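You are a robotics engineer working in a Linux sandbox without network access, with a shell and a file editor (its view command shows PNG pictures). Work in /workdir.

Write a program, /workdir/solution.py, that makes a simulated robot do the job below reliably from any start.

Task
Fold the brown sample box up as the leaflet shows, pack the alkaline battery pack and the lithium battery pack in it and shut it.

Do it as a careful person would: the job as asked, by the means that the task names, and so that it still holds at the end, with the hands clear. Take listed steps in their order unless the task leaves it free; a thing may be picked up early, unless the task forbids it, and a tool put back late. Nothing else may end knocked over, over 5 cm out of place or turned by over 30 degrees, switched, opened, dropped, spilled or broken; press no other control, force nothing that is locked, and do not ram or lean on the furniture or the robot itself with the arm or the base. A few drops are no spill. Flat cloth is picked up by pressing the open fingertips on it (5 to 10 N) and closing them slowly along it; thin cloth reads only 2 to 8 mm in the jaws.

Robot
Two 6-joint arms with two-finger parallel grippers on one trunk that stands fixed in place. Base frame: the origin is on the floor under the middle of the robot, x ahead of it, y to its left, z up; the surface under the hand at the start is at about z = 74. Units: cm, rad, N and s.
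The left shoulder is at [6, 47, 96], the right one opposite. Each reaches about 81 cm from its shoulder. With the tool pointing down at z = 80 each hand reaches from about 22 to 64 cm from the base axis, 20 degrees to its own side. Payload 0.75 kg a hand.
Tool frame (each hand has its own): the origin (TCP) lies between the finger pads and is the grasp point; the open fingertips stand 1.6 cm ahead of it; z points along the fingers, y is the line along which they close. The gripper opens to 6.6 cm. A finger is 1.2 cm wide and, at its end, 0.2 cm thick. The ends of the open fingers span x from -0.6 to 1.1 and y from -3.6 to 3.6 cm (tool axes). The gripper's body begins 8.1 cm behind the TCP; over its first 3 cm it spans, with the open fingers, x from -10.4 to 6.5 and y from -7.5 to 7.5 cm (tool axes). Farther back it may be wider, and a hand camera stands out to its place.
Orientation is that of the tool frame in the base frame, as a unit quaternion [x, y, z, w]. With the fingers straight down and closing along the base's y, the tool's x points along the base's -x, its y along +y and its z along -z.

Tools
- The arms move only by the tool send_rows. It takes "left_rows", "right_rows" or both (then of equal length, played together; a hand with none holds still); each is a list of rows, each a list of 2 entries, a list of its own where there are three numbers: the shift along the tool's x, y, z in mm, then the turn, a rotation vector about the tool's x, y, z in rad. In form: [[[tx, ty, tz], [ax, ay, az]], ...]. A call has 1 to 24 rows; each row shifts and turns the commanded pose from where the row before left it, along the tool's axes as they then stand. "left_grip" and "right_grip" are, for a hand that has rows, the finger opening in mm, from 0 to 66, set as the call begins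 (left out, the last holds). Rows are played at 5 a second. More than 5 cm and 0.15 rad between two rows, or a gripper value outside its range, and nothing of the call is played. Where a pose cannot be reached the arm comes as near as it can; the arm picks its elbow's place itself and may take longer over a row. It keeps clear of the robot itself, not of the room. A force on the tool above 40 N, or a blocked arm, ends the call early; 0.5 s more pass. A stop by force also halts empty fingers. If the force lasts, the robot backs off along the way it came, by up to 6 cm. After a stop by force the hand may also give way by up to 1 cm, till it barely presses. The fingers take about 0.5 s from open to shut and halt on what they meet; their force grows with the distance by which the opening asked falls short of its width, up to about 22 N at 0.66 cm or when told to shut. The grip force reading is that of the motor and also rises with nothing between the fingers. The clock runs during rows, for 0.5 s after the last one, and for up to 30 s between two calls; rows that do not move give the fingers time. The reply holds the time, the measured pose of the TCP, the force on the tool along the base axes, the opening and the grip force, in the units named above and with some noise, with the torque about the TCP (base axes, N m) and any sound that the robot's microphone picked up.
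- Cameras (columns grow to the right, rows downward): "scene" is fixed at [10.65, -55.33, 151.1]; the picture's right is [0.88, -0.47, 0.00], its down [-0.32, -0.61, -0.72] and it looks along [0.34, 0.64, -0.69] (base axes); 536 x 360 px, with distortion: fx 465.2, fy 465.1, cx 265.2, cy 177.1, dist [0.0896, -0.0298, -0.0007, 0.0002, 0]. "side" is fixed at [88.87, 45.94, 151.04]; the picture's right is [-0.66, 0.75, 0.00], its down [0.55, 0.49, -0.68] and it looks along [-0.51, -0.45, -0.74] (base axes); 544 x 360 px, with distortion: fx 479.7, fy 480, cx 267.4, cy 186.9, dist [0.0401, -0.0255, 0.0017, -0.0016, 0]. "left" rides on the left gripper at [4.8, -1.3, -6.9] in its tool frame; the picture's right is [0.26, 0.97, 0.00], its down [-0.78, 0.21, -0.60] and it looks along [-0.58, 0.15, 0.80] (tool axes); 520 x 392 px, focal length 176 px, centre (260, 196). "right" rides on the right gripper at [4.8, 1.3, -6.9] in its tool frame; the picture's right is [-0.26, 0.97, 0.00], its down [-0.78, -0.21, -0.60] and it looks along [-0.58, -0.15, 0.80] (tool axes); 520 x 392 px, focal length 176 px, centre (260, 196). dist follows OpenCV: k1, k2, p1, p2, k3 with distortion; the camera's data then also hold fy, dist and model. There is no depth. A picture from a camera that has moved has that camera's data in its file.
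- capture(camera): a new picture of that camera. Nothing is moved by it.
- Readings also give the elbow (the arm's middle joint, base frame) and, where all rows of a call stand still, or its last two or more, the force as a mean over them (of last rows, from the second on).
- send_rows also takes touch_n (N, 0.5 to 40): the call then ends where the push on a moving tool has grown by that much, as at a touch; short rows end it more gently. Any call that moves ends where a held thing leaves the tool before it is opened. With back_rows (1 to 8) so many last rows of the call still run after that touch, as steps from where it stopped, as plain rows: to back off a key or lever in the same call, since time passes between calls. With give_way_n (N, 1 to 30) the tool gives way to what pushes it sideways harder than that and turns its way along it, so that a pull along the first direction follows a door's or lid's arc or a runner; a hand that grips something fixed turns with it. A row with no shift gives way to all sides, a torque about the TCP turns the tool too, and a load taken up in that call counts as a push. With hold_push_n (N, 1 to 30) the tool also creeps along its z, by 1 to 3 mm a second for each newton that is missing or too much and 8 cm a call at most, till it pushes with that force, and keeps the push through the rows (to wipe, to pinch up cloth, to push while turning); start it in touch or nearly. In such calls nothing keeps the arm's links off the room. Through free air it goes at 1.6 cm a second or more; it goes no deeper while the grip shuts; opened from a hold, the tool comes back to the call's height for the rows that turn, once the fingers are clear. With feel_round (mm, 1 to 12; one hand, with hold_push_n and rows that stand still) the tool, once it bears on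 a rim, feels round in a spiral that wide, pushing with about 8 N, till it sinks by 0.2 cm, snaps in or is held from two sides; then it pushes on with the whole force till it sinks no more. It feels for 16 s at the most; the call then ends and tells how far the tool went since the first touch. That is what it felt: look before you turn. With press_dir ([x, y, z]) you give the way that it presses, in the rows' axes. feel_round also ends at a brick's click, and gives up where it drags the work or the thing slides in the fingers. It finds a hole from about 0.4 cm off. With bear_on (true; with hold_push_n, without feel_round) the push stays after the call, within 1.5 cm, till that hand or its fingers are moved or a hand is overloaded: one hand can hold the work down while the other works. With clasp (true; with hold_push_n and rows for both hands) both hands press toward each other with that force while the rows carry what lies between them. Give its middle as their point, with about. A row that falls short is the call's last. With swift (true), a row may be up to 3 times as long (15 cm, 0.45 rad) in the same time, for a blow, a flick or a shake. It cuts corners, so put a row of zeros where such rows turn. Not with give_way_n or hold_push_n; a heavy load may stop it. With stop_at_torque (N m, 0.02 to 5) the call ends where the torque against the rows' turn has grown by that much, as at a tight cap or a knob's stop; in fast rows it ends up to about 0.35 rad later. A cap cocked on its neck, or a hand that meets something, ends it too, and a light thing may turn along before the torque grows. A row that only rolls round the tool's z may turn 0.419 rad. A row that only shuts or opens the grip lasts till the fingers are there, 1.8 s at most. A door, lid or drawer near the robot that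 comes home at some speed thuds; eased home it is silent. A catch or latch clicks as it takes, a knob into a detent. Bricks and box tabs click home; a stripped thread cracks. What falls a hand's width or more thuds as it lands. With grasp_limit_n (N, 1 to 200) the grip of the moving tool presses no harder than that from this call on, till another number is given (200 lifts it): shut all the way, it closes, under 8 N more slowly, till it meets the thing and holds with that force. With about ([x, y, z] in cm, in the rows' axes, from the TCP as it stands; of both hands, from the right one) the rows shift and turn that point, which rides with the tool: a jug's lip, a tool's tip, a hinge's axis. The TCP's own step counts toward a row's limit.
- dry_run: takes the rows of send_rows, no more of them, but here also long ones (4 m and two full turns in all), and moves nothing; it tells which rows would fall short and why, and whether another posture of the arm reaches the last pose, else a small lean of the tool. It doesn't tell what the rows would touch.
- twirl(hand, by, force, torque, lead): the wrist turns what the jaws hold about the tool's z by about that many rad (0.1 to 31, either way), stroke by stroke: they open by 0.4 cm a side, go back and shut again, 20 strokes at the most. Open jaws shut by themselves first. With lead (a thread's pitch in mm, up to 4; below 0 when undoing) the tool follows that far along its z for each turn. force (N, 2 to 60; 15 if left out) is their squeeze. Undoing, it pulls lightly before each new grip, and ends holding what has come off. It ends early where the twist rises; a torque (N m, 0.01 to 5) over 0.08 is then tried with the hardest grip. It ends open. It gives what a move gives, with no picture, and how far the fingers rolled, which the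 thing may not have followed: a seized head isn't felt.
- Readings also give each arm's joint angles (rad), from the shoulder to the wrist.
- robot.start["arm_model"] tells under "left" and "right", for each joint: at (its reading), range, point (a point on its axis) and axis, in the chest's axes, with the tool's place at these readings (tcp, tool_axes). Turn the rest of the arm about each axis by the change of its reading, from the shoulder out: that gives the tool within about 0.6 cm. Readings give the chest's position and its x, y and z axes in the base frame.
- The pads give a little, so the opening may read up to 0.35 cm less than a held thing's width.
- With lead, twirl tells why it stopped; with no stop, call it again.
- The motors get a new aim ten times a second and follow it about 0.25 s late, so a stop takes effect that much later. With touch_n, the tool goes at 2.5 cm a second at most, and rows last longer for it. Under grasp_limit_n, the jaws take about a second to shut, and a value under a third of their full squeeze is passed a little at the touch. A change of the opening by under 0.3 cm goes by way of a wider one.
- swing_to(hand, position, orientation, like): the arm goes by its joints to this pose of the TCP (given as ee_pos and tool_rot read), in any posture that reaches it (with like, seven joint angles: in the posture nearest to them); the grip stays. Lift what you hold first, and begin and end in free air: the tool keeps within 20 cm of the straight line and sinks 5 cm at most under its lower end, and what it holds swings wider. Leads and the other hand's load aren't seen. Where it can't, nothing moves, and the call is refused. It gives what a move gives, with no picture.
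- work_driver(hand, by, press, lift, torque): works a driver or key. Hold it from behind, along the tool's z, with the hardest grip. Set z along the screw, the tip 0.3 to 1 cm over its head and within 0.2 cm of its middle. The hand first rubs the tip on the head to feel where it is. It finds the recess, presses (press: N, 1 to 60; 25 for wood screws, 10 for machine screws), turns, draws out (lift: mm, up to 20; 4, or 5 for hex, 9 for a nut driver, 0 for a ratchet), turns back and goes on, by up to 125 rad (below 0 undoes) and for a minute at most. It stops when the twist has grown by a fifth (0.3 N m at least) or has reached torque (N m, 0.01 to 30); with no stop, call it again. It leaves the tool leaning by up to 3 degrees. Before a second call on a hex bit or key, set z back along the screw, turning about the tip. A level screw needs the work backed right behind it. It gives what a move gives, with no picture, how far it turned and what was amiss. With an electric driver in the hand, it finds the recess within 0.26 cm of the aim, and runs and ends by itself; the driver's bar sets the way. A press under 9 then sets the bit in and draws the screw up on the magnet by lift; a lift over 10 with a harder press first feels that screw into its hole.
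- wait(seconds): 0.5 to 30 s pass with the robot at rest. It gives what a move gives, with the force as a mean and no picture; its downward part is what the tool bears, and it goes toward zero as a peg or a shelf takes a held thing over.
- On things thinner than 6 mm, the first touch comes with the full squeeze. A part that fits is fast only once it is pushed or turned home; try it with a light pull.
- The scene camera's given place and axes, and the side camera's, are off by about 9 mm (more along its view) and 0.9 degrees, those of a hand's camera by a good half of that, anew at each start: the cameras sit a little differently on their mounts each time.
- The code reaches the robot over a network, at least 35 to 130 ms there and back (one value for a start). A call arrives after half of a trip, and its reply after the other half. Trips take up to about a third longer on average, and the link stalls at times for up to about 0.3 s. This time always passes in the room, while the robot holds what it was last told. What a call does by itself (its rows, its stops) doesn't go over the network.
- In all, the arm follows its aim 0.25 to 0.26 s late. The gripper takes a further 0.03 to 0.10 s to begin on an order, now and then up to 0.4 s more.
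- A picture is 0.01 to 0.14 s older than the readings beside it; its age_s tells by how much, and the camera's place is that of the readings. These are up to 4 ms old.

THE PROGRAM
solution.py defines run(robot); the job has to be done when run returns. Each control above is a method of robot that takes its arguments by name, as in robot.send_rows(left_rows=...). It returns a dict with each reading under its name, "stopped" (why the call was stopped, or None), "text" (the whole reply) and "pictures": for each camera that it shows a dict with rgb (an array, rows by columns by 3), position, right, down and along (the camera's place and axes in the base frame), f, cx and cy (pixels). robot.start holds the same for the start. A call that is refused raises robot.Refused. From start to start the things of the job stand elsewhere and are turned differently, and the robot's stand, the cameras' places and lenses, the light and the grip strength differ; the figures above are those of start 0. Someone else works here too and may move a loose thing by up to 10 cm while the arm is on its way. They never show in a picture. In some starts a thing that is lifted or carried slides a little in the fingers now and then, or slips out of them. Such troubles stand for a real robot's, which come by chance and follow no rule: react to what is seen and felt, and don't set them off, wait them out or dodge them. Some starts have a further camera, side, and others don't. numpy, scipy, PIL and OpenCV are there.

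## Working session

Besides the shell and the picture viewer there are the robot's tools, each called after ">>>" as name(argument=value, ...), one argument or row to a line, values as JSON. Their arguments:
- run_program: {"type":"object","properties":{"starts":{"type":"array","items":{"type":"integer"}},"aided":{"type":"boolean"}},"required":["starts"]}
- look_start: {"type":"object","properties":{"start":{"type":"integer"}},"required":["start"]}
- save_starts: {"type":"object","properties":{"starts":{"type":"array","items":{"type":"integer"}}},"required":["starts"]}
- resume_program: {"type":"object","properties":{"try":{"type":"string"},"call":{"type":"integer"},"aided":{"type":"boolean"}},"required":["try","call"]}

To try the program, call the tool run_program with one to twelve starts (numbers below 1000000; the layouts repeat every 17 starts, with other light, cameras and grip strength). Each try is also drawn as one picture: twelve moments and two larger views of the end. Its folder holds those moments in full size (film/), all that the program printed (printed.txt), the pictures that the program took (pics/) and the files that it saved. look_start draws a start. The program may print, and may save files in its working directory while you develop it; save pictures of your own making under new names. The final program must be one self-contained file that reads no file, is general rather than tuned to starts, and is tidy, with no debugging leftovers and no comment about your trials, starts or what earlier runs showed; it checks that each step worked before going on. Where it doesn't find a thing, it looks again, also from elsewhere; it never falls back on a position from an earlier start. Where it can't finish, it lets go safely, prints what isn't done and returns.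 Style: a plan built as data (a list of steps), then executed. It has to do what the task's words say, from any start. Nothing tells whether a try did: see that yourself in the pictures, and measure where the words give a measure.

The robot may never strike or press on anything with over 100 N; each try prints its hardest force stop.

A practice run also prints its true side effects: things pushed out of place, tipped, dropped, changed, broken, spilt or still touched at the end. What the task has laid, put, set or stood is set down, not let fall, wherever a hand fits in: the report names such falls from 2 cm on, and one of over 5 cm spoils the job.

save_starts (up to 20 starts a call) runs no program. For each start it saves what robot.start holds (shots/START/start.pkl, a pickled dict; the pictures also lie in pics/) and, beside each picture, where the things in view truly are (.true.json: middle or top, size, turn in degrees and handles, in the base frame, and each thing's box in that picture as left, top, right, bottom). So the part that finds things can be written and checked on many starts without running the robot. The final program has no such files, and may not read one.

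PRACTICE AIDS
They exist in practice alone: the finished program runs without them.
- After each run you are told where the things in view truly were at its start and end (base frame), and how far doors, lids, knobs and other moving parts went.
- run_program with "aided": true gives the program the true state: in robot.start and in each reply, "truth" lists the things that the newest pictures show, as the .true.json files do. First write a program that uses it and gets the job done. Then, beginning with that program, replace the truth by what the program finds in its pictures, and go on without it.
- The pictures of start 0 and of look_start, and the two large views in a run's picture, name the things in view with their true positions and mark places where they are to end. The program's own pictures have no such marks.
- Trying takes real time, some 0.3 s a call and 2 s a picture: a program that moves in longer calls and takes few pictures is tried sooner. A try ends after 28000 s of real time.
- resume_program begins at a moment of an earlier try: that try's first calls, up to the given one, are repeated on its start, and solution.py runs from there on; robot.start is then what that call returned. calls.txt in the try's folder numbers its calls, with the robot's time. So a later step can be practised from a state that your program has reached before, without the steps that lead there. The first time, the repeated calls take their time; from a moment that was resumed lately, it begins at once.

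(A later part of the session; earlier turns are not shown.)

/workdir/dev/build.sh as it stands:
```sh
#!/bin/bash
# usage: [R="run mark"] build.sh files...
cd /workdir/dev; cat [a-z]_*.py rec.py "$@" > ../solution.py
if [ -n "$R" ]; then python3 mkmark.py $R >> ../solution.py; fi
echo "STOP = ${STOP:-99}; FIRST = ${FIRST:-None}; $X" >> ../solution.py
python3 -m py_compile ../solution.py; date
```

```bash
cd /workdir/dev; cat j_plan.py; cat xlib.py
```

```text
# ---------------------------------------------------------------- the job

class Job(Packing):

    def survey(self):
        """Learn how the hand cameras sit, and find the box and the packs; from other places too if need be."""
        rig, world, calibrated = self.rig, self.world, set()
        views = [rig.view(camera, rig.robot.start) for camera in (*world.fixed, *HANDS)]
        for hand in HANDS:
            rig.swing(hand, rig.tool(hand))
        for x, y in ((40, 22), (34, 14), (46, 30), (None, None)):
            calibrated |= {view.camera for view in views[-2:] if view.camera not in calibrated and calibrate_mount(world, view)}
            if (len(calibrated) == 2 or x is None) and find_box(world, views, np.radians(np.arange(0, 360, 4.0))):
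                break
            if x is None:
                raise Failed("the box is not to be seen")
            self.lookout("left", x, y)
            self.lookout("right", x, -y)
            views = self.all_views()
        self.share_out()
        self.measure_room()
        for colour in SLOT:
            place = find_pack(world, views, colour)
            if place is None:
                self.search_pack(colour)
            else:
                world.packs[colour] = place

    def make_way(self):
        """Take the right hand out of the left one's way."""
        self.lookout("right", 38, -28)

    def release(self):
        """Set down what the left hand carries, and take both hands off the box."""
        if self.rig.carrying and self.has_pack():
            self.lower(0)
            self.let_off()
        self.rig.carrying = False
        self.let_go()

    def recover(self):
        """After a move that went wrong: let go, and see where everything is now."""
        self.release()
        for hand in HANDS:
            self.rig.swing(hand, self.rig.tool(hand))
        yaws = self.world.part("box")[5] + np.radians(np.arange(-60, 61, 4.0))
        for x, y in ((40, 16), (34, 24), (46, 12)):
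            self.lookout("left", x, y)
            self.lookout("right", x, -y)
            views = self.all_views()
            if self.take_in(views[::-1], self.outcomes(MANY_SHARES), 4.0) or find_box(self.world, views, yaws):
                break
        else:
            raise Failed("the box is not to be seen")
        self.hoped, self.feared = {}, []
        for colour in () if self.lid_down() else SLOT:
            place = find_pack(self.world, views, colour)
            if place is not None and np.linalg.norm(gap(place, self.world.packs[colour])[:2]) > 2:
                self.world.packs[colour] = place
                self.world.stowed.pop(colour, None)


class Step:
    """One line of the plan: what to do, as (method, *arguments), and the check that tells that it is done.

    After an attempt that did not do it, the plan is taken up again so many steps back."""

    def __init__(self, words, action, check, attempts=4, back=0):
        self.words, self.action, self.check, self.attempts, self.back = words, action, check, attempts, back


def make_plan():
    def side(s):
        return "near" if s == NEAR else "far"

    plan = [Step("move the packs out of the way", (Job.park,), (Job.both_parked,), 7),
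            Step("draw the blank within reach", (Job.bring,), (Job.lies_at_bench,), 5)]
    plan += [Step(f"lift the {side(s)} side off the table", (Job.loosen, s), (Job.stands, 12, ("side", s)), 6) for s in (NEAR, FAR)]
    plan += [Step(f"fold the {side(s)} side up", (Job.stand_up, s), (Job.stands, 79, ("side", s)), back=back)
             for s, back in ((FAR, 1), (NEAR, 0))]
    plan += [Step(f"turn the {side(s)} {'front' if e == FRONT else 'back'} ear in", (Job.turn_ear, s, e),
                  (Job.stands, 75, ("ear", s, e))) for s, e in ((NEAR, FRONT), (NEAR, BACK), (FAR, BACK), (FAR, FRONT))]
    plan += [Step(f"set the {side(s)} side upright", (Job.square_side, s), (Job.stands, 82, ("side", s))) for s in (NEAR, FAR)]
    plan += [Step("lift the front wall off the table", (Job.lever_up, FRONT), (Job.stands, 12, "front")),
             Step("fold the front wall up", (Job.raise_front,), (Job.front_raised,), back=1),
             Step("crease the front wall's top", (Job.crimp_top,), (Job.stands, 45, "top", "inner")),
             Step("fold the front wall up again", (Job.set_front,), (Job.stands, 40, "front")),
             Step("roll the inner wall over the ears till its tabs click", (Job.lock_front,), (Job.front_locked,), back=6),
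             Step("lift the lid off the table", (Job.lever_up, BACK), (Job.lid_lifted,)),
             Step("fold the back wall up with the lid", (Job.raise_back,), (Job.stands, 30, "back", "lid"), back=1),
             Step("press the front wall's roll down square", (Job.press_roll,), (Job.roll_seated,), back=3)]
    plan += [Step(f"fold the {side(s)} wing in", (Job.twist_wing, s), (Job.stands, 82, ("wing", s))) for s in (NEAR, FAR)]
    plan += [Step("fold the flap", (Job.crimp_flap,), (Job.stands, 48, "flap")),
             Step("pack the alkaline battery pack", (Job.pack_in, ALKALINE), (Job.packed, ALKALINE), 6),
             Step("pack the lithium battery pack", (Job.pack_in, LITHIUM), (Job.packed, LITHIUM), 6),
             Step("shut the lid and tuck its flap in", (Job.shut,), (Job.lid_down,), back=5),
             Step("press the lid home", (Job.shut_tight,), (Job.lid_home,), 4, back=1)]
    return plan


def execute(job, plan, todo):
    """Work through the plan; todo always lists the steps that are still to be done."""
    attempts, index = [0] * len(plan), 0
    while index < len(plan):
        step, todo[:] = plan[index], [step.words for step in plan[index:]]
        job.attempt = attempts[index]
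        if step.check[0](job, *step.check[1:]):
            index += 1
            continue
        if attempts[index] == step.attempts:
            raise Failed(f"{step.attempts} attempts were in vain")
        attempts[index] += 1
        try:
            step.action[0](job, *step.action[1:])
        except Failed as trouble:
            print(f"{step.words}: {trouble}")
            job.recover()
        if not step.check[0](job, *step.check[1:]):
            index -= step.back
    todo.clear()


def run(robot):
    job, plan = Job(Rig(robot)), make_plan()
    todo = [step.words for step in plan]
    try:
        job.survey()
        job.make_way()
        execute(job, plan, todo)
        print("The box is folded, packed and shut.")
    except Failed as trouble:
        print(f"Stopped: {trouble}. Not done: {'; '.join(todo)}.")
        try:
            job.release()
        except Failed as trouble:
            print(f"The hands could not be taken clear: {trouble}.")
def mkstance(d):
    a = Stance(EX); a.__dict__.update(d); return a
_view = Rig.view
def _numbered(s, camera, reply=None):
    v = _view(s, camera, reply); v.call = len(s.robot.log) - 1; return v
Rig.view = _numbered
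_Job = Job
class Job(_Job):
    """logging job; with truth and SHADOW, large errors of sight are logged and put right"""
    def restore(s, st):
        rig, r = s.rig, s.rig.robot
        rig.world.x, rig.world.cov, rig.world.packs = st['x'], st['cov'], st['packs']; r.base = st['call']; r.truth = dict(st['truth'], **r.truth)
        for h in HANDS: rig.arms[h].__dict__.update(st[h])
        s.share_out(); s.room = st['room']; s.holding = {h: (mkstance(a), p) for h, (a, p) in st['holding'].items()}
    def mark(s, index):
        r = s.rig.robot; st = dict(r.start); st['pictures'] = {c: {k: v for k, v in p.items() if k != 'rgb'} for c, p in st['pictures'].items()}
        d = {'start': st, 'x': s.world.x.copy(), 'cov': s.world.cov.copy(), 'packs': dict(s.world.packs), 'call': r.base + len(r.log) - 1, 'truth': dict(r.truth), 'holding': {h: (dict(a.__dict__), p) for h, (a, p) in s.holding.items()}, 'room': s.room, 'done': index, 'stowed': dict(s.world.stowed)}
        for h in HANDS: d[h] = {k: np.copy(v) for k, v in s.rig.arms[h].__dict__.items() if isinstance(v, np.ndarray)}
        r.notes['mark', str(d['call'])] = d
    def take_in(s, views, outcomes=({},), doubt=1.0, spread=9.0):
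        r, w = s.rig.robot, s.world; prior = (w.x.copy(), w.cov.copy(), dict(w.packs))
        ok = _Job.take_in(s, views, outcomes, doubt, spread)
        r.notes['see', len(r.log) - 1] = dict(prior=prior, views=[(v.call, v.camera) for v in views], outcomes=outcomes, doubt=doubt, spread=spread, x=w.x.copy(), ok=ok, truth=r.hinges(), box=r.truth.get(''), step=s.words)
        A, T = w.angles(), r.hinges(); b = w.part('box')
        if T:
            t = true_box(r.truth); bad = {h: A[h] - T[h] for h in T if abs(A[h] - T[h]) > 4}
            say('   %s%s %.1f %.1f %.1f' % ('check' if len(outcomes) > 1 else 'look', '' if ok else ' UNSEEN', b[0] - t[0], b[1] - t[1], (np.degrees(b[5] - t[2]) + 180) % 360 - 180), 'err[%s]' % brief(bad), r.state())
            if SHADOW:
                for h, e in bad.items():
                    if abs(e) > 12 and r.when.get(h, -9) >= views[-1].call - 1: say('   BAD', short(h)); w.expect(h, T[h], 3)
        else: say('   %s%s %.1f %.1f %.1f #%d t%.0f |' % ('check' if len(outcomes) > 1 else 'look', '' if ok else ' UNSEEN', b[0], b[1], np.degrees(b[5]), r.base + len(r.log) - 1, r.clock), brief(A))
        return ok
    def tell_pack(s, what, colour):
        r = s.rig.robot; p = s.world.packs[colour]; t = r.truth.get({'red': 'alkaline', 'blue': 'lithium'}[colour] + ' battery pack'); yaw = np.degrees(np.arctan2(p[1, 0], p[0, 0]))
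        r.notes['pack', len(r.log) - 1] = dict(x=s.world.x.copy(), colour=colour, place=p, what=what)
        say('   %s %s %.1f %.1f %.1f %.0f tilt %.0f w %.2f' % (what, colour, *p[:3, 3], yaw, np.degrees(np.arccos(min(p[2, 2], 1))), s.rig.widths['left']), t and (t['centre'], t['yaw'], t['tilt']), '#%d' % (r.base + len(r.log) - 1))
    def see_pack(s, colour):
        ok = _Job.see_pack(s, colour); s.tell_pack('see' if ok else 'UNSEEN', colour); return ok
    def carry(s, colour, *p):
        _Job.carry(s, colour, *p); s.tell_pack('carry', colour)
    def follow(s, hand, *aims, **kw):
        _Job.follow(s, hand, *aims, **kw)
        if not kw.get('free') and not aims[-1].by_joints and any(a.press.any() for a in aims): s.tell(hand, aims)
    def braced(s, hand, *aims):
        _Job.braced(s, hand, *aims); s.tell(hand, aims)
    def tell(s, hand, aims):
        B = s.world.box(); tip = lambda t: apply(inverse(B) @ t, [PAD_X, 0, TIP_Z]); a = aims[-1]
        say(' ', hand[0], '%.1f %.1f %.1f e %.1f %.1f %.1f F %.0f %.0f %.0f' % (*tip(a.tool), *(tip(s.rig.tool(hand)) - tip(a.tool)), *(B[:3, :3].T @ s.rig.reply[hand + '_ft_force'])), s.rig.robot.state())
    words = 'survey'
def run(robot):
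    robot = Rec(robot); first = 0
    try:
        if RESUME:
            st = pickle.loads(base64.b64decode(RESUME)); robot.start = dict(st['start'], **{k: v for k, v in robot.start.items() if k != 'pictures'})
            job = Job(Rig(robot)); job.restore(st); first = FIRST if FIRST is not None else st['done']; job.world.stowed = st.get('stowed', {})
        else:
            job = Job(Rig(robot)); job.survey(); say('room', job.room, job.world.part('box'), robot.state()); job.make_way()
        plan = make_plan()
        for i, step in enumerate(plan):
            def action(job, f=step.action, i=i, step=step):
                job.mark(i); job.words = step.words; say('STEP', i, step.words, 'attempt', job.attempt, robot.state()); f[0](job, *f[1:]); robot.save()
            def check(job, f=step.check, i=i):
                global_first[0] = global_first[0] if i < global_first[0] else 0
                return i < global_first[0] or i >= STOP or f[0](job, *f[1:])
            step.action, step.check = (action,), (check,)
        global_first = [first]; todo = []
        try: execute(job, plan, todo); print('DONE', robot.state())
        except Failed as e: print('STOPPED', e, todo[:1]); job.release()
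        job.mark(STOP); job.all_views()
    except Exception: say(traceback.format_exc()); builtins.print(traceback.format_exc()[-120:])
    finally: robot.save()
```

```bash
cd /workdir/dev; X="SHADOW = False" ./build.sh xlib.py; tail -2 ../solution.py; mkdir -p old/v6; cp [a-z]_*.py old/v6/
```

```text
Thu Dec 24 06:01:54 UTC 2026
    finally: robot.save()
STOP = 99; FIRST = None; SHADOW = False
```

>>> run_program(
  starts=[68,69,70,71,72,73,74,75,76,77,78,84],
  aided=true,
)

```text
start 68: the program ran to its end; ended at 409 s after 193 calls; force stops 1, the hardest at 40 N; side effects: none; picture: runs/057_start68/film.png
truly, at the start (base frame, cm): brown sample box middle [48.7, -0.5, 74.1], turned -163.0 degrees; alkaline battery pack middle [38.2, 23.4, 74.9], turned -89.0 degrees; brown sample box inside top [48.7, -0.7, 74.3], turned -163.0 degrees; lithium battery pack middle [55.3, 24.1, 74.9], turned -143.0 degrees; brown sample box right side middle [39.1, -3.4, 74.1], turned to 0.0 degrees (shut 90.0, open 0.0); brown sample box right front ear middle [36.3, 5.8, 74.1], turned to 0.0 degrees (shut 90.0, open 0.0); brown sample box right back ear middle [41.9, -12.5, 74.1], turned to 0.0 degrees (shut 90.0, open 0.0); yellow t-shirt middle [66.5, 46.9, 75.1], its own corners (two of the hem, then the upper outer ends) [[78.5, 49.3, 75.3], [78.3, 42.8, 74.9], [69.7, 39.9, 74.9], [69.8, 54.2, 75.1]], the middle of its top edge [79.0, 47.2, 74.8], 27% lying open; brown sample box inner wall middle [44.7, 12.7, 74.1], turned to 0.0 degrees (shut 90.0, open 0.0); brown sample box wall top middle [45.3, 10.7, 74.1], turned to 0.0 degrees (shut 90.0, open 0.0); brown sample box left front ear middle [55.5, 11.5, 74.1], turned to 0.0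 degrees (shut 90.0, open 0.0); brown sample box front wall middle [45.9, 8.6, 74.1], turned to -0.0 degrees (shut 90.0, open 0.0); brown sample box right lid wing middle [45.4, -21.2, 74.1], turned to 0.0 degrees (shut 90.0, open 0.0); brown sample box back wall middle [51.4, -9.7, 74.1], turned to -0.0 degrees (shut 90.0, open 0.0); brown sample box lid middle [54.1, -18.3, 74.1], turned to -0.0 degrees (shut 90.0, open 0.0); brown sample box left side middle [58.3, 2.4, 74.1], turned to 0.0 degrees (shut 90.0, open 0.0)
truly, at the end (base frame, cm): brown sample box middle [36.8, 0.5, 74.2], turned -176.0 degrees; alkaline battery pack middle [32.8, 37.3, 74.9], turned 0.0 degrees; brown sample box inside top [36.8, 0.3, 74.3], turned -176.0 degrees; lithium battery pack middle [33.1, 29.1, 74.9], turned -179.0 degrees; brown sample box right back ear middle [27.6, -9.7, 74.4], turned to 1.4 degrees (shut 90.0, open 0.0); brown sample box right side middle [26.9, -0.3, 74.4], turned to 7.6 degrees (shut 90.0, open 0.0); brown sample box inner wall middle [35.8, 14.3, 74.3], turned to -0.0 degrees (shut 90.0, open 0.0); brown sample box wall top middle [35.9, 12.1, 74.2], turned to 0.6 degrees (shut 90.0, open 0.0); brown sample box front wall middle [36.1, 10.0, 74.2], turned to 0.9 degrees (shut 90.0, open 0.0); brown sample box back wall middle [37.6, -9.0, 74.2], turned to -0.0 degrees (shut 90.0, open 0.0); brown sample box right lid wing middle [29.2, -19.0, 74.2], turned to 1.4 degrees (shut 90.0, open 0.0); brown sample box left front ear middle [46.0, 10.8, 74.4], turned to 0.2 degrees (shut 90.0, open 0.0); brown sample box right front ear middle [26.2, 9.3, 74.4], turned to 1.1 degrees (shut 90.0, open 0.0); brown sample box lid middle [38.3, -18.0, 74.1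], turned to 0.0 degrees (shut 90.0, open 0.0); brown sample box left back ear middle [47.5, -8.2, 74.4], turned to -0.1 degrees (shut 90.0, open 0.0); brown sample box left side middle [46.8, 1.2, 74.4], turned to 8.6 degrees (shut 90.0, open 0.0)
truly, parts that move: brown sample box right side turns from 90 (shut) to 0 (open) degrees: 0 at the start, -0.2 to 29.9 on the way, 7.6 at the end; brown sample box right front ear turns from 90 (shut) to 0 (open) degrees: 0 at the start, 0 to 2.4 on the way, 1.1 at the end; brown sample box right back ear turns from 90 (shut) to 0 (open) degrees: 0 at the start, 0 to 3.3 on the way, 1.4 at the end; brown sample box inner wall turns from 90 (shut) to 0 (open) degrees: 0 at the start, 0 to 0 on the way, -0 at the end; brown sample box wall top turns from 90 (shut) to 0 (open) degrees: 0 at the start, 0 to 0.8 on the way, 0.6 at the end; brown sample box left front ear turns from 90 (shut) to 0 (open) degrees: 0 at the start, 0 to 0.2 on the way, 0.2 at the end; brown sample box front wall turns from 90 (shut) to 0 (open) degrees: -0 at the start, -0.2 to 1 on the way, 0.9 at the end; brown sample box right lid wing turns from 90 (shut) to 0 (open) degrees: 0 at the start, 0 to 2.5 on the way, 1.4 at the end
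lift the near side off the table: a move was stopped: stopped in row 17 (right hand): the force on the tool passed its limit at 40 N (the readings are
STOPPED 6 attempts were in vain ['lift the near side off the table']

start 69: the program ran to its end; ended at 1155 s after 554 calls; force stops 0; side effects: none; picture: runs/057_start69/film.png
truly, at the start (base frame, cm): brown sample box middle [39.4, -12.5, 74.1], turned 158.0 degrees; alkaline battery pack middle [33.2, 9.8, 74.9], turned 153.0 degrees; brown sample box inside top [39.4, -12.6, 74.3], turned 158.0 degrees; lithium battery pack middle [45.1, 14.9, 74.9], turned -114.0 degrees; brown sample box back wall middle [35.9, -21.3, 74.1], turned to -0.0 degrees (shut 90.0, open 0.0); brown sample box left back ear middle [45.2, -24.9, 74.1], turned to 0.0 degrees (shut 90.0, open 0.0); brown sample box right back ear middle [26.7, -17.6, 74.1], turned to 0.0 degrees (shut 90.0, open 0.0); brown sample box left side middle [48.7, -16.2, 74.1], turned to 0.0 degrees (shut 90.0, open 0.0); brown sample box lid middle [32.6, -29.7, 74.1], turned to 0.0 degrees (shut 90.0, open 0.0); brown sample box right side middle [30.1, -8.8, 74.1], turned to 0.0 degrees (shut 90.0, open 0.0); brown sample box left lid wing middle [40.9, -33.3, 74.1], turned to 0.0 degrees (shut 90.0, open 0.0); brown sample box right lid wing middle [24.0, -26.6, 74.1], turned to 0.0 degrees (shut 90.0, open 0.0); brown sample box front wall middle [42.9, -3.6, 74.1], turned to -0.0 degrees (shut 90.0, open 0.0); brown sample box right front ear middle [33.7, 0.1, 74.1], turned to 0.0 degrees (shut 90.0, open 0.0); brown sample box wall top middle [43.7, -1.6, 74.1], turned to 0.0 degrees (shut 90.0, open 0.0); brown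 sample box left front ear middle [52.2, -7.3, 74.1], turned to 0.0 degrees (shut 90.0, open 0.0)
truly, at the end (base frame, cm): brown sample box inside top [37.8, 3.4, 74.3], turned -177.0 degrees; brown sample box wall top middle [37.4, 10.9, 77.8], turned to 91.9 degrees (shut 90.0, open 0.0); brown sample box front wall middle [37.4, 11.3, 76.0], turned to 89.2 degrees (shut 90.0, open 0.0); brown sample box inner wall middle [37.4, 10.5, 76.0], turned to 87.0 degrees (shut 90.0, open 0.0); brown sample box lid flap middle [37.4, 10.1, 75.8], turned to 83.3 degrees (shut 90.0, open 0.0); brown sample box back wall middle [38.1, -4.2, 76.0], turned to 86.7 degrees (shut 90.0, open 0.0); brown sample box lid middle [37.8, 2.9, 77.5], turned to 96.0 degrees (shut 90.0, open 0.0); brown sample box left side middle [45.9, 4.0, 76.0], turned to 89.6 degrees (shut 90.0, open 0.0); brown sample box right side middle [29.6, 3.2, 76.0], turned to 90.5 degrees (shut 90.0, open 0.0); brown sample box left lid wing middle [45.5, 3.4, 76.1], turned to 88.0 degrees (shut 90.0, open 0.0); brown sample box right lid wing middle [30.0, 2.7, 76.1], turned to 88.7 degrees (shut 90.0, open 0.0); box leaflet middle [69.4, -12.9, 87.3], turned -85.0 degrees; yellow t-shirt middle [61.5, 32.0, 75.1], its own corners (two of the hem, then the upper outer ends) [[73.5, 34.4, 75.3], [73.3, 27.8, 74.9], [64.7, 25.0, 74.9], [64.8, 39.2, 75.1]], the middle of its top edge [74.0, 32.2, 74.8], 27% lying open
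truly, parts that move: brown sample box back wall turns from 90 (shut) to 0 (open) degrees: -0 at the start, -0.8 to 90.7 on the way, 86.7 at the end; brown sample box left back ear turns from 90 (shut) to 0 (open) degrees: 0 at the start, -30.8 to 156.1 on the way, 89.2 at the end; brown sample box right back ear turns from 90 (shut) to 0 (open) degrees: 0 at the start, -70.5 to 157.1 on the way, 90.1 at the end; brown sample box left side turns from 90 (shut) to 0 (open) degrees: 0 at the start, -0.1 to 147.2 on the way, 89.6 at the end; brown sample box lid turns from 90 (shut) to 0 (open) degrees: 0 at the start, -8.3 to 96 on the way, 96 at the end; brown sample box right side turns from 90 (shut) to 0 (open) degrees: 0 at the start, 0 to 158.1 on the way, 90.5 at the end; brown sample box left lid wing turns from 90 (shut) to 0 (open) degrees: 0 at the start, 0 to 149.8 on the way, 88 at the end; brown sample box right lid wing turns from 90 (shut) to 0 (open) degrees: 0 at the start, 0 to 150.8 on the way, 88.7 at the end
move the packs out of the way: a move was stopped: stopped in row 2 (left hand): the held thing left the tool; the commanded pose is now the measured 
DONE #550 t1146 37.7 3.6 -177 | F:89 T:92 I:87 B:87 L:96 P:83 s+:90 w+:89 e++:90 e+-:90 s-:90 w-:88 e-+:89 e--:89

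start 70: the program ran to its end; ended at 1245 s after 563 calls; force stops 1, the hardest at 40 N; side effects: none; picture: runs/057_start70/film.png
truly, at the start (base frame, cm): brown sample box middle [42.9, -11.7, 74.1], turned 178.0 degrees; alkaline battery pack middle [36.4, 9.3, 74.9], turned -173.0 degrees; brown sample box inside top [42.9, -11.9, 74.3], turned 178.0 degrees; lithium battery pack middle [54.0, 10.8, 74.9], turned 22.0 degrees; brown sample box right side middle [32.9, -11.3, 74.1], turned to 0.0 degrees (shut 90.0, open 0.0); brown sample box right back ear middle [32.5, -20.7, 74.1], turned to 0.0 degrees (shut 90.0, open 0.0); brown sample box right front ear middle [33.3, -1.7, 74.1], turned to 0.0 degrees (shut 90.0, open 0.0); brown sample box inner wall middle [43.5, 2.1, 74.1], turned to 0.0 degrees (shut 90.0, open 0.0); brown sample box wall top middle [43.4, 0.0, 74.1], turned to 0.0 degrees (shut 90.0, open 0.0); brown sample box back wall middle [42.5, -21.2, 74.1], turned to -0.0 degrees (shut 90.0, open 0.0); brown sample box front wall middle [43.3, -2.2, 74.1], turned to -0.0 degrees (shut 90.0, open 0.0); brown sample box right lid wing middle [33.0, -30.1, 74.1], turned to 0.0 degrees (shut 90.0, open 0.0); brown sample box lid middle [42.1, -30.2, 74.1], turned to -0.0 degrees (shut 90.0, open 0.0); brown sample box left side middle [52.9, -12.1, 74.1], turned to 0.0 degrees (shut 90.0, open 0.0); brown sample box left back ear middle [52.5, -21.6, 74.1], turned to 0.0 degrees (shut 90.0, open 0.0); brown sample box left front ear middle [53.3, -2.6, 74.1], turned to 0.0 degrees (shut 90.0, open 0.0)
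truly, at the end (base frame, cm): brown sample box inside top [37.4, 2.4, 74.3], turned -179.0 degrees; brown sample box wall top middle [37.2, 9.9, 77.8], turned to 93.6 degrees (shut 90.0, open 0.0); brown sample box front wall middle [37.2, 10.3, 76.0], turned to 89.2 degrees (shut 90.0, open 0.0); brown sample box inner wall middle [37.2, 9.6, 76.0], turned to 85.3 degrees (shut 90.0, open 0.0); brown sample box lid flap middle [37.2, 9.1, 75.8], turned to 84.2 degrees (shut 90.0, open 0.0); brown sample box back wall middle [37.6, -5.2, 76.0], turned to 87.4 degrees (shut 90.0, open 0.0); brown sample box lid middle [37.4, 1.9, 77.5], turned to 95.2 degrees (shut 90.0, open 0.0); brown sample box left side middle [45.6, 2.8, 76.0], turned to 89.5 degrees (shut 90.0, open 0.0); brown sample box left lid wing middle [45.2, 2.3, 76.1], turned to 88.5 degrees (shut 90.0, open 0.0); brown sample box right side middle [29.2, 2.4, 76.0], turned to 89.4 degrees (shut 90.0, open 0.0); brown sample box right lid wing middle [29.7, 1.9, 76.1], turned to 87.4 degrees (shut 90.0, open 0.0); box leaflet middle [64.2, -18.7, 87.3], turned -94.0 degrees; yellow t-shirt middle [56.0, 33.1, 75.1], its own corners (two of the hem, then the upper outer ends) [[68.2, 33.1, 75.3], [66.7, 26.6, 74.9], [57.7, 25.5, 74.9], [60.6, 39.6, 75.1]], the middle of its top edge [68.3, 30.8, 74.9], 27% lying open
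truly, parts that move: brown sample box right side turns from 90 (shut) to 0 (open) degrees: 0 at the start, 0 to 152.9 on the way, 89.4 at the end; brown sample box right back ear turns from 90 (shut) to 0 (open) degrees: 0 at the start, -53.1 to 153.6 on the way, 89.3 at the end; brown sample box right front ear turns from 90 (shut) to 0 (open) degrees: 0 at the start, -53.1 to 153.3 on the way, 89.5 at the end; brown sample box inner wall turns from 90 (shut) to 0 (open) degrees: 0 at the start, 0 to 106.5 on the way, 85.3 at the end; brown sample box wall top turns from 90 (shut) to 0 (open) degrees: 0 at the start, -0.2 to 98.6 on the way, 93.6 at the end; brown sample box back wall turns from 90 (shut) to 0 (open) degrees: -0 at the start, -0 to 90.8 on the way, 87.4 at the end; brown sample box front wall turns from 90 (shut) to 0 (open) degrees: -0 at the start, -0.1 to 91 on the way, 89.2 at the end; brown sample box right lid wing turns from 90 (shut) to 0 (open) degrees: 0 at the start, -0.1 to 148.1 on the way, 87.4 at the end
lift the far side off the table: a move was stopped: stopped in row 6 (right hand): the force on the tool passed its limit at 40 N (the readings are f
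DONE #559 t1235 37.4 2.6 -179 | F:89 T:94 I:85 B:87 L:95 P:84 s+:89 w+:87 e++:89 e+-:90 s-:90 w-:88 e-+:89 e--:89

start 71: the program ran to its end; ended at 1355 s after 612 calls; force stops 2, the hardest at 40 N; side effects: none; picture: runs/057_start71/film.png
truly, at the start (base frame, cm): brown sample box middle [41.1, -12.2, 74.1], turned 157.0 degrees; alkaline battery pack middle [34.0, 19.9, 74.9], turned 176.0 degrees; brown sample box inside top [41.0, -12.3, 74.3], turned 157.0 degrees; lithium battery pack middle [51.3, 19.6, 74.9], turned 74.0 degrees; brown sample box right side middle [31.9, -8.3, 74.1], turned to 0.0 degrees (shut 90.0, open 0.0); brown sample box right back ear middle [28.3, -17.0, 74.1], turned to 0.0 degrees (shut 90.0, open 0.0); brown sample box back wall middle [37.4, -20.9, 74.1], turned to -0.0 degrees (shut 90.0, open 0.0); brown sample box right front ear middle [35.6, 0.6, 74.1], turned to 0.0 degrees (shut 90.0, open 0.0); brown sample box front wall middle [44.8, -3.4, 74.1], turned to -0.0 degrees (shut 90.0, open 0.0); brown sample box right lid wing middle [25.5, -26.0, 74.1], turned to 0.0 degrees (shut 90.0, open 0.0); brown sample box wall top middle [45.6, -1.3, 74.1], turned to 0.0 degrees (shut 90.0, open 0.0); brown sample box lid middle [34.0, -29.2, 74.1], turned to -0.0 degrees (shut 90.0, open 0.0); brown sample box left side middle [50.4, -16.0, 74.1], turned to 0.0 degrees (shut 90.0, open 0.0); brown sample box left back ear middle [46.7, -24.7, 74.1], turned to 0.0 degrees (shut 90.0, open 0.0); brown sample box inner wall middle [46.5, 0.6, 74.1], turned to 0.0 degrees (shut 90.0, open 0.0); brown sample box left front ear middle [54.0, -7.2, 74.1], turned to 0.0 degrees (shut 90.0, open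 0.0)
truly, at the end (base frame, cm): brown sample box inside top [36.8, 2.4, 74.3], turned 180.0 degrees; brown sample box wall top middle [36.9, 9.9, 77.8], turned to 91.5 degrees (shut 90.0, open 0.0); brown sample box front wall middle [36.9, 10.2, 76.0], turned to 89.2 degrees (shut 90.0, open 0.0); brown sample box inner wall middle [36.9, 9.5, 76.0], turned to 87.4 degrees (shut 90.0, open 0.0); brown sample box lid flap middle [36.9, 9.0, 75.8], turned to 82.7 degrees (shut 90.0, open 0.0); brown sample box back wall middle [36.8, -5.2, 76.0], turned to 86.2 degrees (shut 90.0, open 0.0); brown sample box lid middle [36.8, 1.8, 77.5], turned to 96.4 degrees (shut 90.0, open 0.0); brown sample box left side middle [45.0, 2.5, 76.0], turned to 89.7 degrees (shut 90.0, open 0.0); brown sample box left lid wing middle [44.6, 2.0, 76.1], turned to 88.3 degrees (shut 90.0, open 0.0); brown sample box right side middle [28.7, 2.6, 76.0], turned to 89.7 degrees (shut 90.0, open 0.0); brown sample box right lid wing middle [29.1, 2.0, 76.1], turned to 88.1 degrees (shut 90.0, open 0.0); box leaflet middle [65.1, -9.2, 87.3], turned -92.0 degrees; yellow t-shirt middle [55.9, 37.5, 75.1], its own corners (two of the hem, then the upper outer ends) [[68.2, 38.4, 75.3], [67.1, 31.8, 74.9], [58.1, 30.1, 74.9], [60.1, 44.3, 75.1]], the middle of its top edge [68.4, 36.1, 75.0], 27% lying open
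truly, parts that move: brown sample box right side turns from 90 (shut) to 0 (open) degrees: 0 at the start, 0 to 152.9 on the way, 89.7 at the end; brown sample box right back ear turns from 90 (shut) to 0 (open) degrees: 0 at the start, -53.3 to 152.3 on the way, 89.2 at the end; brown sample box back wall turns from 90 (shut) to 0 (open) degrees: -0 at the start, -1 to 90.7 on the way, 86.2 at the end; brown sample box right front ear turns from 90 (shut) to 0 (open) degrees: 0 at the start, -53.3 to 154.9 on the way, 89.4 at the end; brown sample box front wall turns from 90 (shut) to 0 (open) degrees: -0 at the start, -0.1 to 90.9 on the way, 89.2 at the end; brown sample box right lid wing turns from 90 (shut) to 0 (open) degrees: 0 at the start, -0.7 to 149.5 on the way, 88.1 at the end; brown sample box wall top turns from 90 (shut) to 0 (open) degrees: 0 at the start, 0 to 98.4 on the way, 91.5 at the end; brown sample box lid turns from 90 (shut) to 0 (open) degrees: -0 at the start, -11.8 to 96.5 on the way, 96.4 at the end
lift the far side off the table: a move was stopped: stopped in row 5 (left hand): the force on the tool passed its limit at 40 N (the readings are fr
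lift the far side off the table: a move was stopped: stopped in row 5 (left hand): the force on the tool passed its limit at 40 N (the readings are fr
pack the alkaline battery pack: a move was stopped: stopped in row 17 (left hand): the held thing left the tool; the commanded pose is now the measure
DONE #608 t1345 36.8 2.5 180 | F:89 T:92 I:87 B:86 L:96 P:83 s+:90 w+:88 e++:89 e+-:89 s-:90 w-:88 e-+:89 e--:89

start 72: the program ran to its end; ended at 1176 s after 557 calls; force stops 0; side effects: none; picture: runs/057_start72/film.png
truly, at the start (base frame, cm): brown sample box middle [44.8, -20.5, 74.1], turned 179.0 degrees; alkaline battery pack middle [38.7, 22.7, 74.9], turned -105.0 degrees; brown sample box inside top [44.8, -20.7, 74.3], turned 179.0 degrees; lithium battery pack middle [35.2, 10.5, 74.9], turned 166.0 degrees; brown sample box back wall middle [44.7, -30.0, 74.1], turned to -0.0 degrees (shut 90.0, open 0.0); brown sample box right back ear middle [34.7, -29.8, 74.1], turned to 0.0 degrees (shut 90.0, open 0.0); brown sample box right side middle [34.8, -20.4, 74.1], turned to 0.0 degrees (shut 90.0, open 0.0); brown sample box lid middle [44.6, -39.0, 74.1], turned to -0.0 degrees (shut 90.0, open 0.0); brown sample box right lid wing middle [35.5, -39.2, 74.1], turned to 0.0 degrees (shut 90.0, open 0.0); brown sample box left back ear middle [54.6, -30.0, 74.1], turned to 0.0 degrees (shut 90.0, open 0.0); brown sample box left side middle [54.8, -20.6, 74.1], turned to 0.0 degrees (shut 90.0, open 0.0); brown sample box front wall middle [44.9, -11.0, 74.1], turned to -0.0 degrees (shut 90.0, open 0.0); brown sample box right front ear middle [34.9, -10.8, 74.1], turned to 0.0 degrees (shut 90.0, open 0.0); brown sample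 box wall top middle [44.9, -8.8, 74.1], turned to 0.0 degrees (shut 90.0, open 0.0); brown sample box left lid wing middle [53.6, -39.4, 74.1], turned to 0.0 degrees (shut 90.0, open 0.0); brown sample box inner wall middle [44.9, -6.6, 74.1], turned to 0.0 degrees (shut 90.0, open 0.0)
truly, at the end (base frame, cm): brown sample box inside top [38.7, 0.8, 74.3], turned -176.0 degrees; brown sample box wall top middle [38.3, 8.3, 77.8], turned to 89.3 degrees (shut 90.0, open 0.0); brown sample box front wall middle [38.2, 8.7, 76.0], turned to 89.2 degrees (shut 90.0, open 0.0); brown sample box inner wall middle [38.3, 7.9, 76.0], turned to 89.6 degrees (shut 90.0, open 0.0); brown sample box back wall middle [39.2, -6.7, 76.0], turned to 89.3 degrees (shut 90.0, open 0.0); brown sample box lid flap middle [38.3, 7.6, 75.7], turned to 86.8 degrees (shut 90.0, open 0.0); brown sample box lid middle [38.8, 0.4, 77.5], turned to 93.4 degrees (shut 90.0, open 0.0); brown sample box left side middle [46.9, 1.5, 76.0], turned to 89.3 degrees (shut 90.0, open 0.0); brown sample box left lid wing middle [46.5, 1.1, 76.1], turned to 86.9 degrees (shut 90.0, open 0.0); brown sample box right side middle [30.6, 0.5, 76.0], turned to 89.3 degrees (shut 90.0, open 0.0); brown sample box right lid wing middle [31.0, 0.1, 76.1], turned to 86.9 degrees (shut 90.0, open 0.0); box leaflet middle [69.5, -19.7, 87.3], turned -91.0 degrees; yellow t-shirt middle [61.5, 31.9, 75.1], its own corners (two of the hem, then the upper outer ends) [[73.5, 34.3, 75.3], [73.3, 27.8, 74.9], [64.7, 24.9, 74.9], [64.8, 39.2, 75.1]], the middle of its top edge [74.0, 32.2, 74.8], 27% lying open
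truly, parts that move: brown sample box back wall turns from 90 (shut) to 0 (open) degrees: -0 at the start, -0.1 to 90.7 on the way, 89.3 at the end; brown sample box right back ear turns from 90 (shut) to 0 (open) degrees: 0 at the start, -60.3 to 152 on the way, 89.4 at the end; brown sample box right side turns from 90 (shut) to 0 (open) degrees: 0 at the start, 0 to 155 on the way, 89.3 at the end; brown sample box lid turns from 90 (shut) to 0 (open) degrees: -0 at the start, -15.4 to 93.4 on the way, 93.4 at the end; brown sample box right lid wing turns from 90 (shut) to 0 (open) degrees: 0 at the start, 0 to 145.6 on the way, 86.9 at the end; brown sample box left back ear turns from 90 (shut) to 0 (open) degrees: 0 at the start, -27.9 to 153.5 on the way, 89.6 at the end; brown sample box left side turns from 90 (shut) to 0 (open) degrees: 0 at the start, 0 to 146.3 on the way, 89.3 at the end; brown sample box front wall turns from 90 (shut) to 0 (open) degrees: -0 at the start, -0.1 to 90.7 on the way, 89.2 at the end
DONE #553 t1166 38.7 1.0 -176 | F:89 T:89 I:90 B:89 L:93 P:87 s+:89 w+:87 e++:89 e+-:89 s-:89 w-:87 e-+:90 e--:89

start 73: the program ran to its end; ended at 1594 s after 792 calls; force stops 1, the hardest at 40 N; side effects: none; picture: runs/057_start73/film.png
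truly, at the start (base frame, cm): brown sample box middle [33.8, -14.9, 74.1], turned 1.0 degrees; alkaline battery pack middle [31.4, 23.9, 74.9], turned -98.0 degrees; brown sample box inside top [33.8, -14.7, 74.3], turned 1.0 degrees; lithium battery pack middle [45.2, 20.2, 74.9], turned -84.0 degrees; brown sample box back wall middle [33.6, -5.4, 74.1], turned to -0.0 degrees (shut 90.0, open 0.0); brown sample box left side middle [23.7, -15.0, 74.1], turned to 0.0 degrees (shut 90.0, open 0.0); brown sample box front wall middle [33.9, -24.4, 74.1], turned to -0.0 degrees (shut 90.0, open 0.0); brown sample box right side middle [43.8, -14.8, 74.1], turned to 0.0 degrees (shut 90.0, open 0.0); brown sample box left back ear middle [23.6, -5.6, 74.1], turned to 0.0 degrees (shut 90.0, open 0.0); brown sample box wall top middle [33.9, -26.6, 74.1], turned to 0.0 degrees (shut 90.0, open 0.0); brown sample box right back ear middle [43.6, -5.3, 74.1], turned to 0.0 degrees (shut 90.0, open 0.0); brown sample box left front ear middle [23.9, -24.6, 74.1], turned to 0.0 degrees (shut 90.0, open 0.0); brown sample box inner wall middle [33.9, -28.8, 74.1], turned to 0.0 degrees (shut 90.0, open 0.0); brown sample box right front ear middle [43.9, -24.4, 74.1], turned to 0.0 degrees (shut 90.0, open 0.0); brown sample box lid middle [33.5, 3.6, 74.1], turned to -0.0 degrees (shut 90.0, open 0.0); brown sample box left lid wing middle [24.4, 3.7, 74.1], turned to 0.0 degrees (shut 90.0, open 0.0)
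truly, at the end (base frame, cm): brown sample box middle [37.9, -2.2, 74.1], turned -2.0 degrees; alkaline battery pack middle [34.4, -3.5, 75.2], turned -92.0 degrees; brown sample box inside top [37.9, -2.1, 74.3], turned -2.0 degrees; lithium battery pack middle [42.3, 14.5, 74.9], turned 91.0 degrees; brown sample box lid flap middle [38.6, 21.7, 83.8], turned to 48.8 degrees (shut 90.0, open 0.0); brown sample box right lid wing middle [46.1, 14.4, 80.5], turned to 88.5 degrees (shut 90.0, open 0.0); brown sample box lid middle [38.4, 15.0, 79.2], turned to -1.6 degrees (shut 90.0, open 0.0); brown sample box left lid wing middle [30.6, 14.9, 80.5], turned to 88.6 degrees (shut 90.0, open 0.0); brown sample box wall top middle [37.6, -9.6, 77.9], turned to 87.9 degrees (shut 90.0, open 0.0); brown sample box front wall middle [37.6, -9.9, 76.0], turned to 89.2 degrees (shut 90.0, open 0.0); brown sample box inner wall middle [37.6, -9.2, 76.0], turned to 91.0 degrees (shut 90.0, open 0.0); brown sample box back wall middle [38.1, 7.1, 75.0], turned to 28.6 degrees (shut 90.0, open 0.0); brown sample box right back ear middle [44.1, 4.6, 75.9], turned to 97.1 degrees (shut 90.0, open 0.0); brown sample box left back ear middle [32.0, 5.3, 76.0], turned to 88.7 degrees (shut 90.0, open 0.0); brown sample box right side middle [46.0, -2.5, 76.0], turned to 90.9 degrees (shut 90.0, open 0.0); brown sample box left side middle [29.7, -2.0, 76.0], turned to 89.5 degrees (shut 90.0, open 0.0)
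truly, parts that move: brown sample box back wall turns from 90 (shut) to 0 (open) degrees: -0 at the start, -0.1 to 90.7 on the way, 28.6 at the end; brown sample box left side turns from 90 (shut) to 0 (open) degrees: 0 at the start, 0 to 148.2 on the way, 89.5 at the end; brown sample box front wall turns from 90 (shut) to 0 (open) degrees: -0 at the start, -0.1 to 90.7 on the way, 89.2 at the end; brown sample box right side turns from 90 (shut) to 0 (open) degrees: 0 at the start, -0.6 to 159.4 on the way, 90.9 at the end; brown sample box left back ear turns from 90 (shut) to 0 (open) degrees: 0 at the start, -35.6 to 152.7 on the way, 88.7 at the end; brown sample box wall top turns from 90 (shut) to 0 (open) degrees: 0 at the start, 0 to 98.6 on the way, 87.9 at the end; brown sample box right back ear turns from 90 (shut) to 0 (open) degrees: 0 at the start, -74.8 to 167 on the way, 97.1 at the end; brown sample box left front ear turns from 90 (shut) to 0 (open) degrees: 0 at the start, -35.7 to 152.6 on the way, 89.4 at the end
lift the far side off the table: a move was stopped: stopped in row 5 (right hand): the force on the tool passed its limit at 40 N (the readings are f
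pack the lithium battery pack: the box is not where it was
pack the lithium battery pack: the box is not where it was
pack the lithium battery pack: the box is not where it was
pack the lithium battery pack: a move was stopped: out of reach
pack the lithium battery pack: the blue pack cannot be gripped
pack the lithium battery pack: the blue pack cannot be gripped
STOPPED 6 attempts were in vain ['pack the lithium battery pack']

start 74: the program ran to its end; ended at 967 s after 404 calls; force stops 1, the hardest at 40 N; side effects: none; picture: runs/057_start74/film.png
truly, at the start (base frame, cm): brown sample box middle [43.4, -2.2, 74.1], turned -176.0 degrees; alkaline battery pack middle [34.4, 30.0, 74.9], turned 106.0 degrees; brown sample box inside top [43.4, -2.4, 74.3], turned -176.0 degrees; lithium battery pack middle [49.7, 22.7, 74.9], turned 64.0 degrees; brown sample box right side middle [33.4, -2.9, 74.1], turned to 0.0 degrees (shut 90.0, open 0.0); brown sample box right back ear middle [34.1, -12.4, 74.1], turned to 0.0 degrees (shut 90.0, open 0.0); brown sample box inner wall middle [42.4, 11.6, 74.1], turned to 0.0 degrees (shut 90.0, open 0.0); brown sample box right front ear middle [32.8, 6.6, 74.1], turned to 0.0 degrees (shut 90.0, open 0.0); brown sample box wall top middle [42.6, 9.5, 74.1], turned to 0.0 degrees (shut 90.0, open 0.0); brown sample box front wall middle [42.7, 7.3, 74.1], turned to -0.0 degrees (shut 90.0, open 0.0); brown sample box back wall middle [44.1, -11.7, 74.1], turned to -0.0 degrees (shut 90.0, open 0.0); brown sample box right lid wing middle [35.7, -21.6, 74.1], turned to 0.0 degrees (shut 90.0, open 0.0); brown sample box left front ear middle [52.7, 8.1, 74.1], turned to 0.0 degrees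 (shut 90.0, open 0.0); brown sample box lid middle [44.8, -20.7, 74.1], turned to -0.0 degrees (shut 90.0, open 0.0); brown sample box left side middle [53.4, -1.5, 74.1], turned to 0.0 degrees (shut 90.0, open 0.0); brown sample box left back ear middle [54.0, -10.9, 74.1], turned to 0.0 degrees (shut 90.0, open 0.0)
truly, at the end (base frame, cm): brown sample box middle [35.8, -0.3, 74.1], turned -176.0 degrees; alkaline battery pack middle [32.7, 38.1, 74.9], turned 180.0 degrees; brown sample box inside top [35.9, -0.5, 74.3], turned -176.0 degrees; lithium battery pack middle [32.9, 30.0, 74.9], turned 0.0 degrees; brown sample box back wall middle [36.5, -9.8, 74.2], turned to 0.1 degrees (shut 90.0, open 0.0); brown sample box right back ear middle [30.3, -8.1, 76.1], turned to 87.8 degrees (shut 90.0, open 0.0); brown sample box left back ear middle [42.4, -7.1, 76.0], turned to 91.4 degrees (shut 90.0, open 0.0); brown sample box lid middle [37.2, -18.8, 74.2], turned to -0.1 degrees (shut 90.0, open 0.0); brown sample box inner wall middle [34.9, 13.0, 76.4], turned to -0.8 degrees (shut 90.0, open 0.0); brown sample box wall top middle [35.0, 11.2, 75.2], turned to 22.6 degrees (shut 90.0, open 0.0); brown sample box right lid wing middle [28.1, -19.7, 74.2], turned to 0.7 degrees (shut 90.0, open 0.0); brown sample box left lid wing middle [46.3, -18.4, 74.2], turned to 0.8 degrees (shut 90.0, open 0.0); brown sample box front wall middle [35.2, 9.2, 74.6], turned to 12.8 degrees (shut 90.0, open 0.0); brown sample box right side middle [27.6, -0.9, 76.0], turned to 87.4 degrees (shut 90.0, open 0.0); brown sample box left side middle [44.0, 0.3, 76.0], turned to 89.9 degrees (shut 90.0, open 0.0); brown sample box left front ear middle [41.2, 7.5, 76.0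], turned to 88.7 degrees (shut 90.0, open 0.0)
truly, parts that move: brown sample box right side turns from 90 (shut) to 0 (open) degrees: 0 at the start, 0 to 151.8 on the way, 87.4 at the end; brown sample box right back ear turns from 90 (shut) to 0 (open) degrees: 0 at the start, -49.4 to 151.3 on the way, 87.8 at the end; brown sample box inner wall turns from 90 (shut) to 0 (open) degrees: 0 at the start, -2.1 to 9.8 on the way, -0.8 at the end; brown sample box right front ear turns from 90 (shut) to 0 (open) degrees: 0 at the start, -49.4 to 151.8 on the way, 88.3 at the end; brown sample box wall top turns from 90 (shut) to 0 (open) degrees: 0 at the start, 0 to 127.8 on the way, 22.6 at the end; brown sample box front wall turns from 90 (shut) to 0 (open) degrees: -0 at the start, -0.5 to 88.7 on the way, 12.8 at the end; brown sample box back wall turns from 90 (shut) to 0 (open) degrees: -0 at the start, -0.7 to 14.5 on the way, 0.1 at the end; brown sample box right lid wing turns from 90 (shut) to 0 (open) degrees: 0 at the start, 0 to 4.3 on the way, 0.7 at the end
lift the far side off the table: a move was stopped: stopped in row 6 (right hand): the force on the tool passed its limit at 40 N (the readings are f
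STOPPED 4 attempts were in vain ['fold the front wall up again']

start 75: the program ran to its end; ended at 1190 s after 550 calls; force stops 0; side effects: none; picture: runs/057_start75/film.png
truly, at the start (base frame, cm): brown sample box middle [43.5, -12.3, 74.1], turned 151.0 degrees; alkaline battery pack middle [50.0, 11.5, 74.9], turned 168.0 degrees; brown sample box inside top [43.4, -12.4, 74.3], turned 151.0 degrees; lithium battery pack middle [53.3, 21.8, 74.9], turned -24.0 degrees; brown sample box right back ear middle [30.2, -15.8, 74.1], turned to 0.0 degrees (shut 90.0, open 0.0); brown sample box right side middle [34.7, -7.5, 74.1], turned to 0.0 degrees (shut 90.0, open 0.0); brown sample box back wall middle [38.9, -20.6, 74.1], turned to -0.0 degrees (shut 90.0, open 0.0); brown sample box right lid wing middle [26.5, -24.4, 74.1], turned to 0.0 degrees (shut 90.0, open 0.0); brown sample box lid middle [34.6, -28.5, 74.1], turned to -0.0 degrees (shut 90.0, open 0.0); brown sample box right front ear middle [39.3, 0.9, 74.1], turned to 0.0 degrees (shut 90.0, open 0.0); brown sample box left back ear middle [47.7, -25.3, 74.1], turned to 0.0 degrees (shut 90.0, open 0.0); brown sample box front wall middle [48.0, -3.9, 74.1], turned to -0.0 degrees (shut 90.0, open 0.0); brown sample box left side middle [52.3, -17.1, 74.1], turned to 0.0 degrees (shut 90.0, open 0.0); brown sample box left lid wing middle [42.5, -33.1, 74.1], turned to 0.0 degrees (shut 90.0, open 0.0); brown sample box lid flap middle [30.5, -36.0, 74.1], turned to 0.0 degrees (shut 90.0, open 0.0); brown sample box wall top middle [49.1, -2.0, 74.1], turned to 0.0 degrees (shut 90.0, open 0.0)
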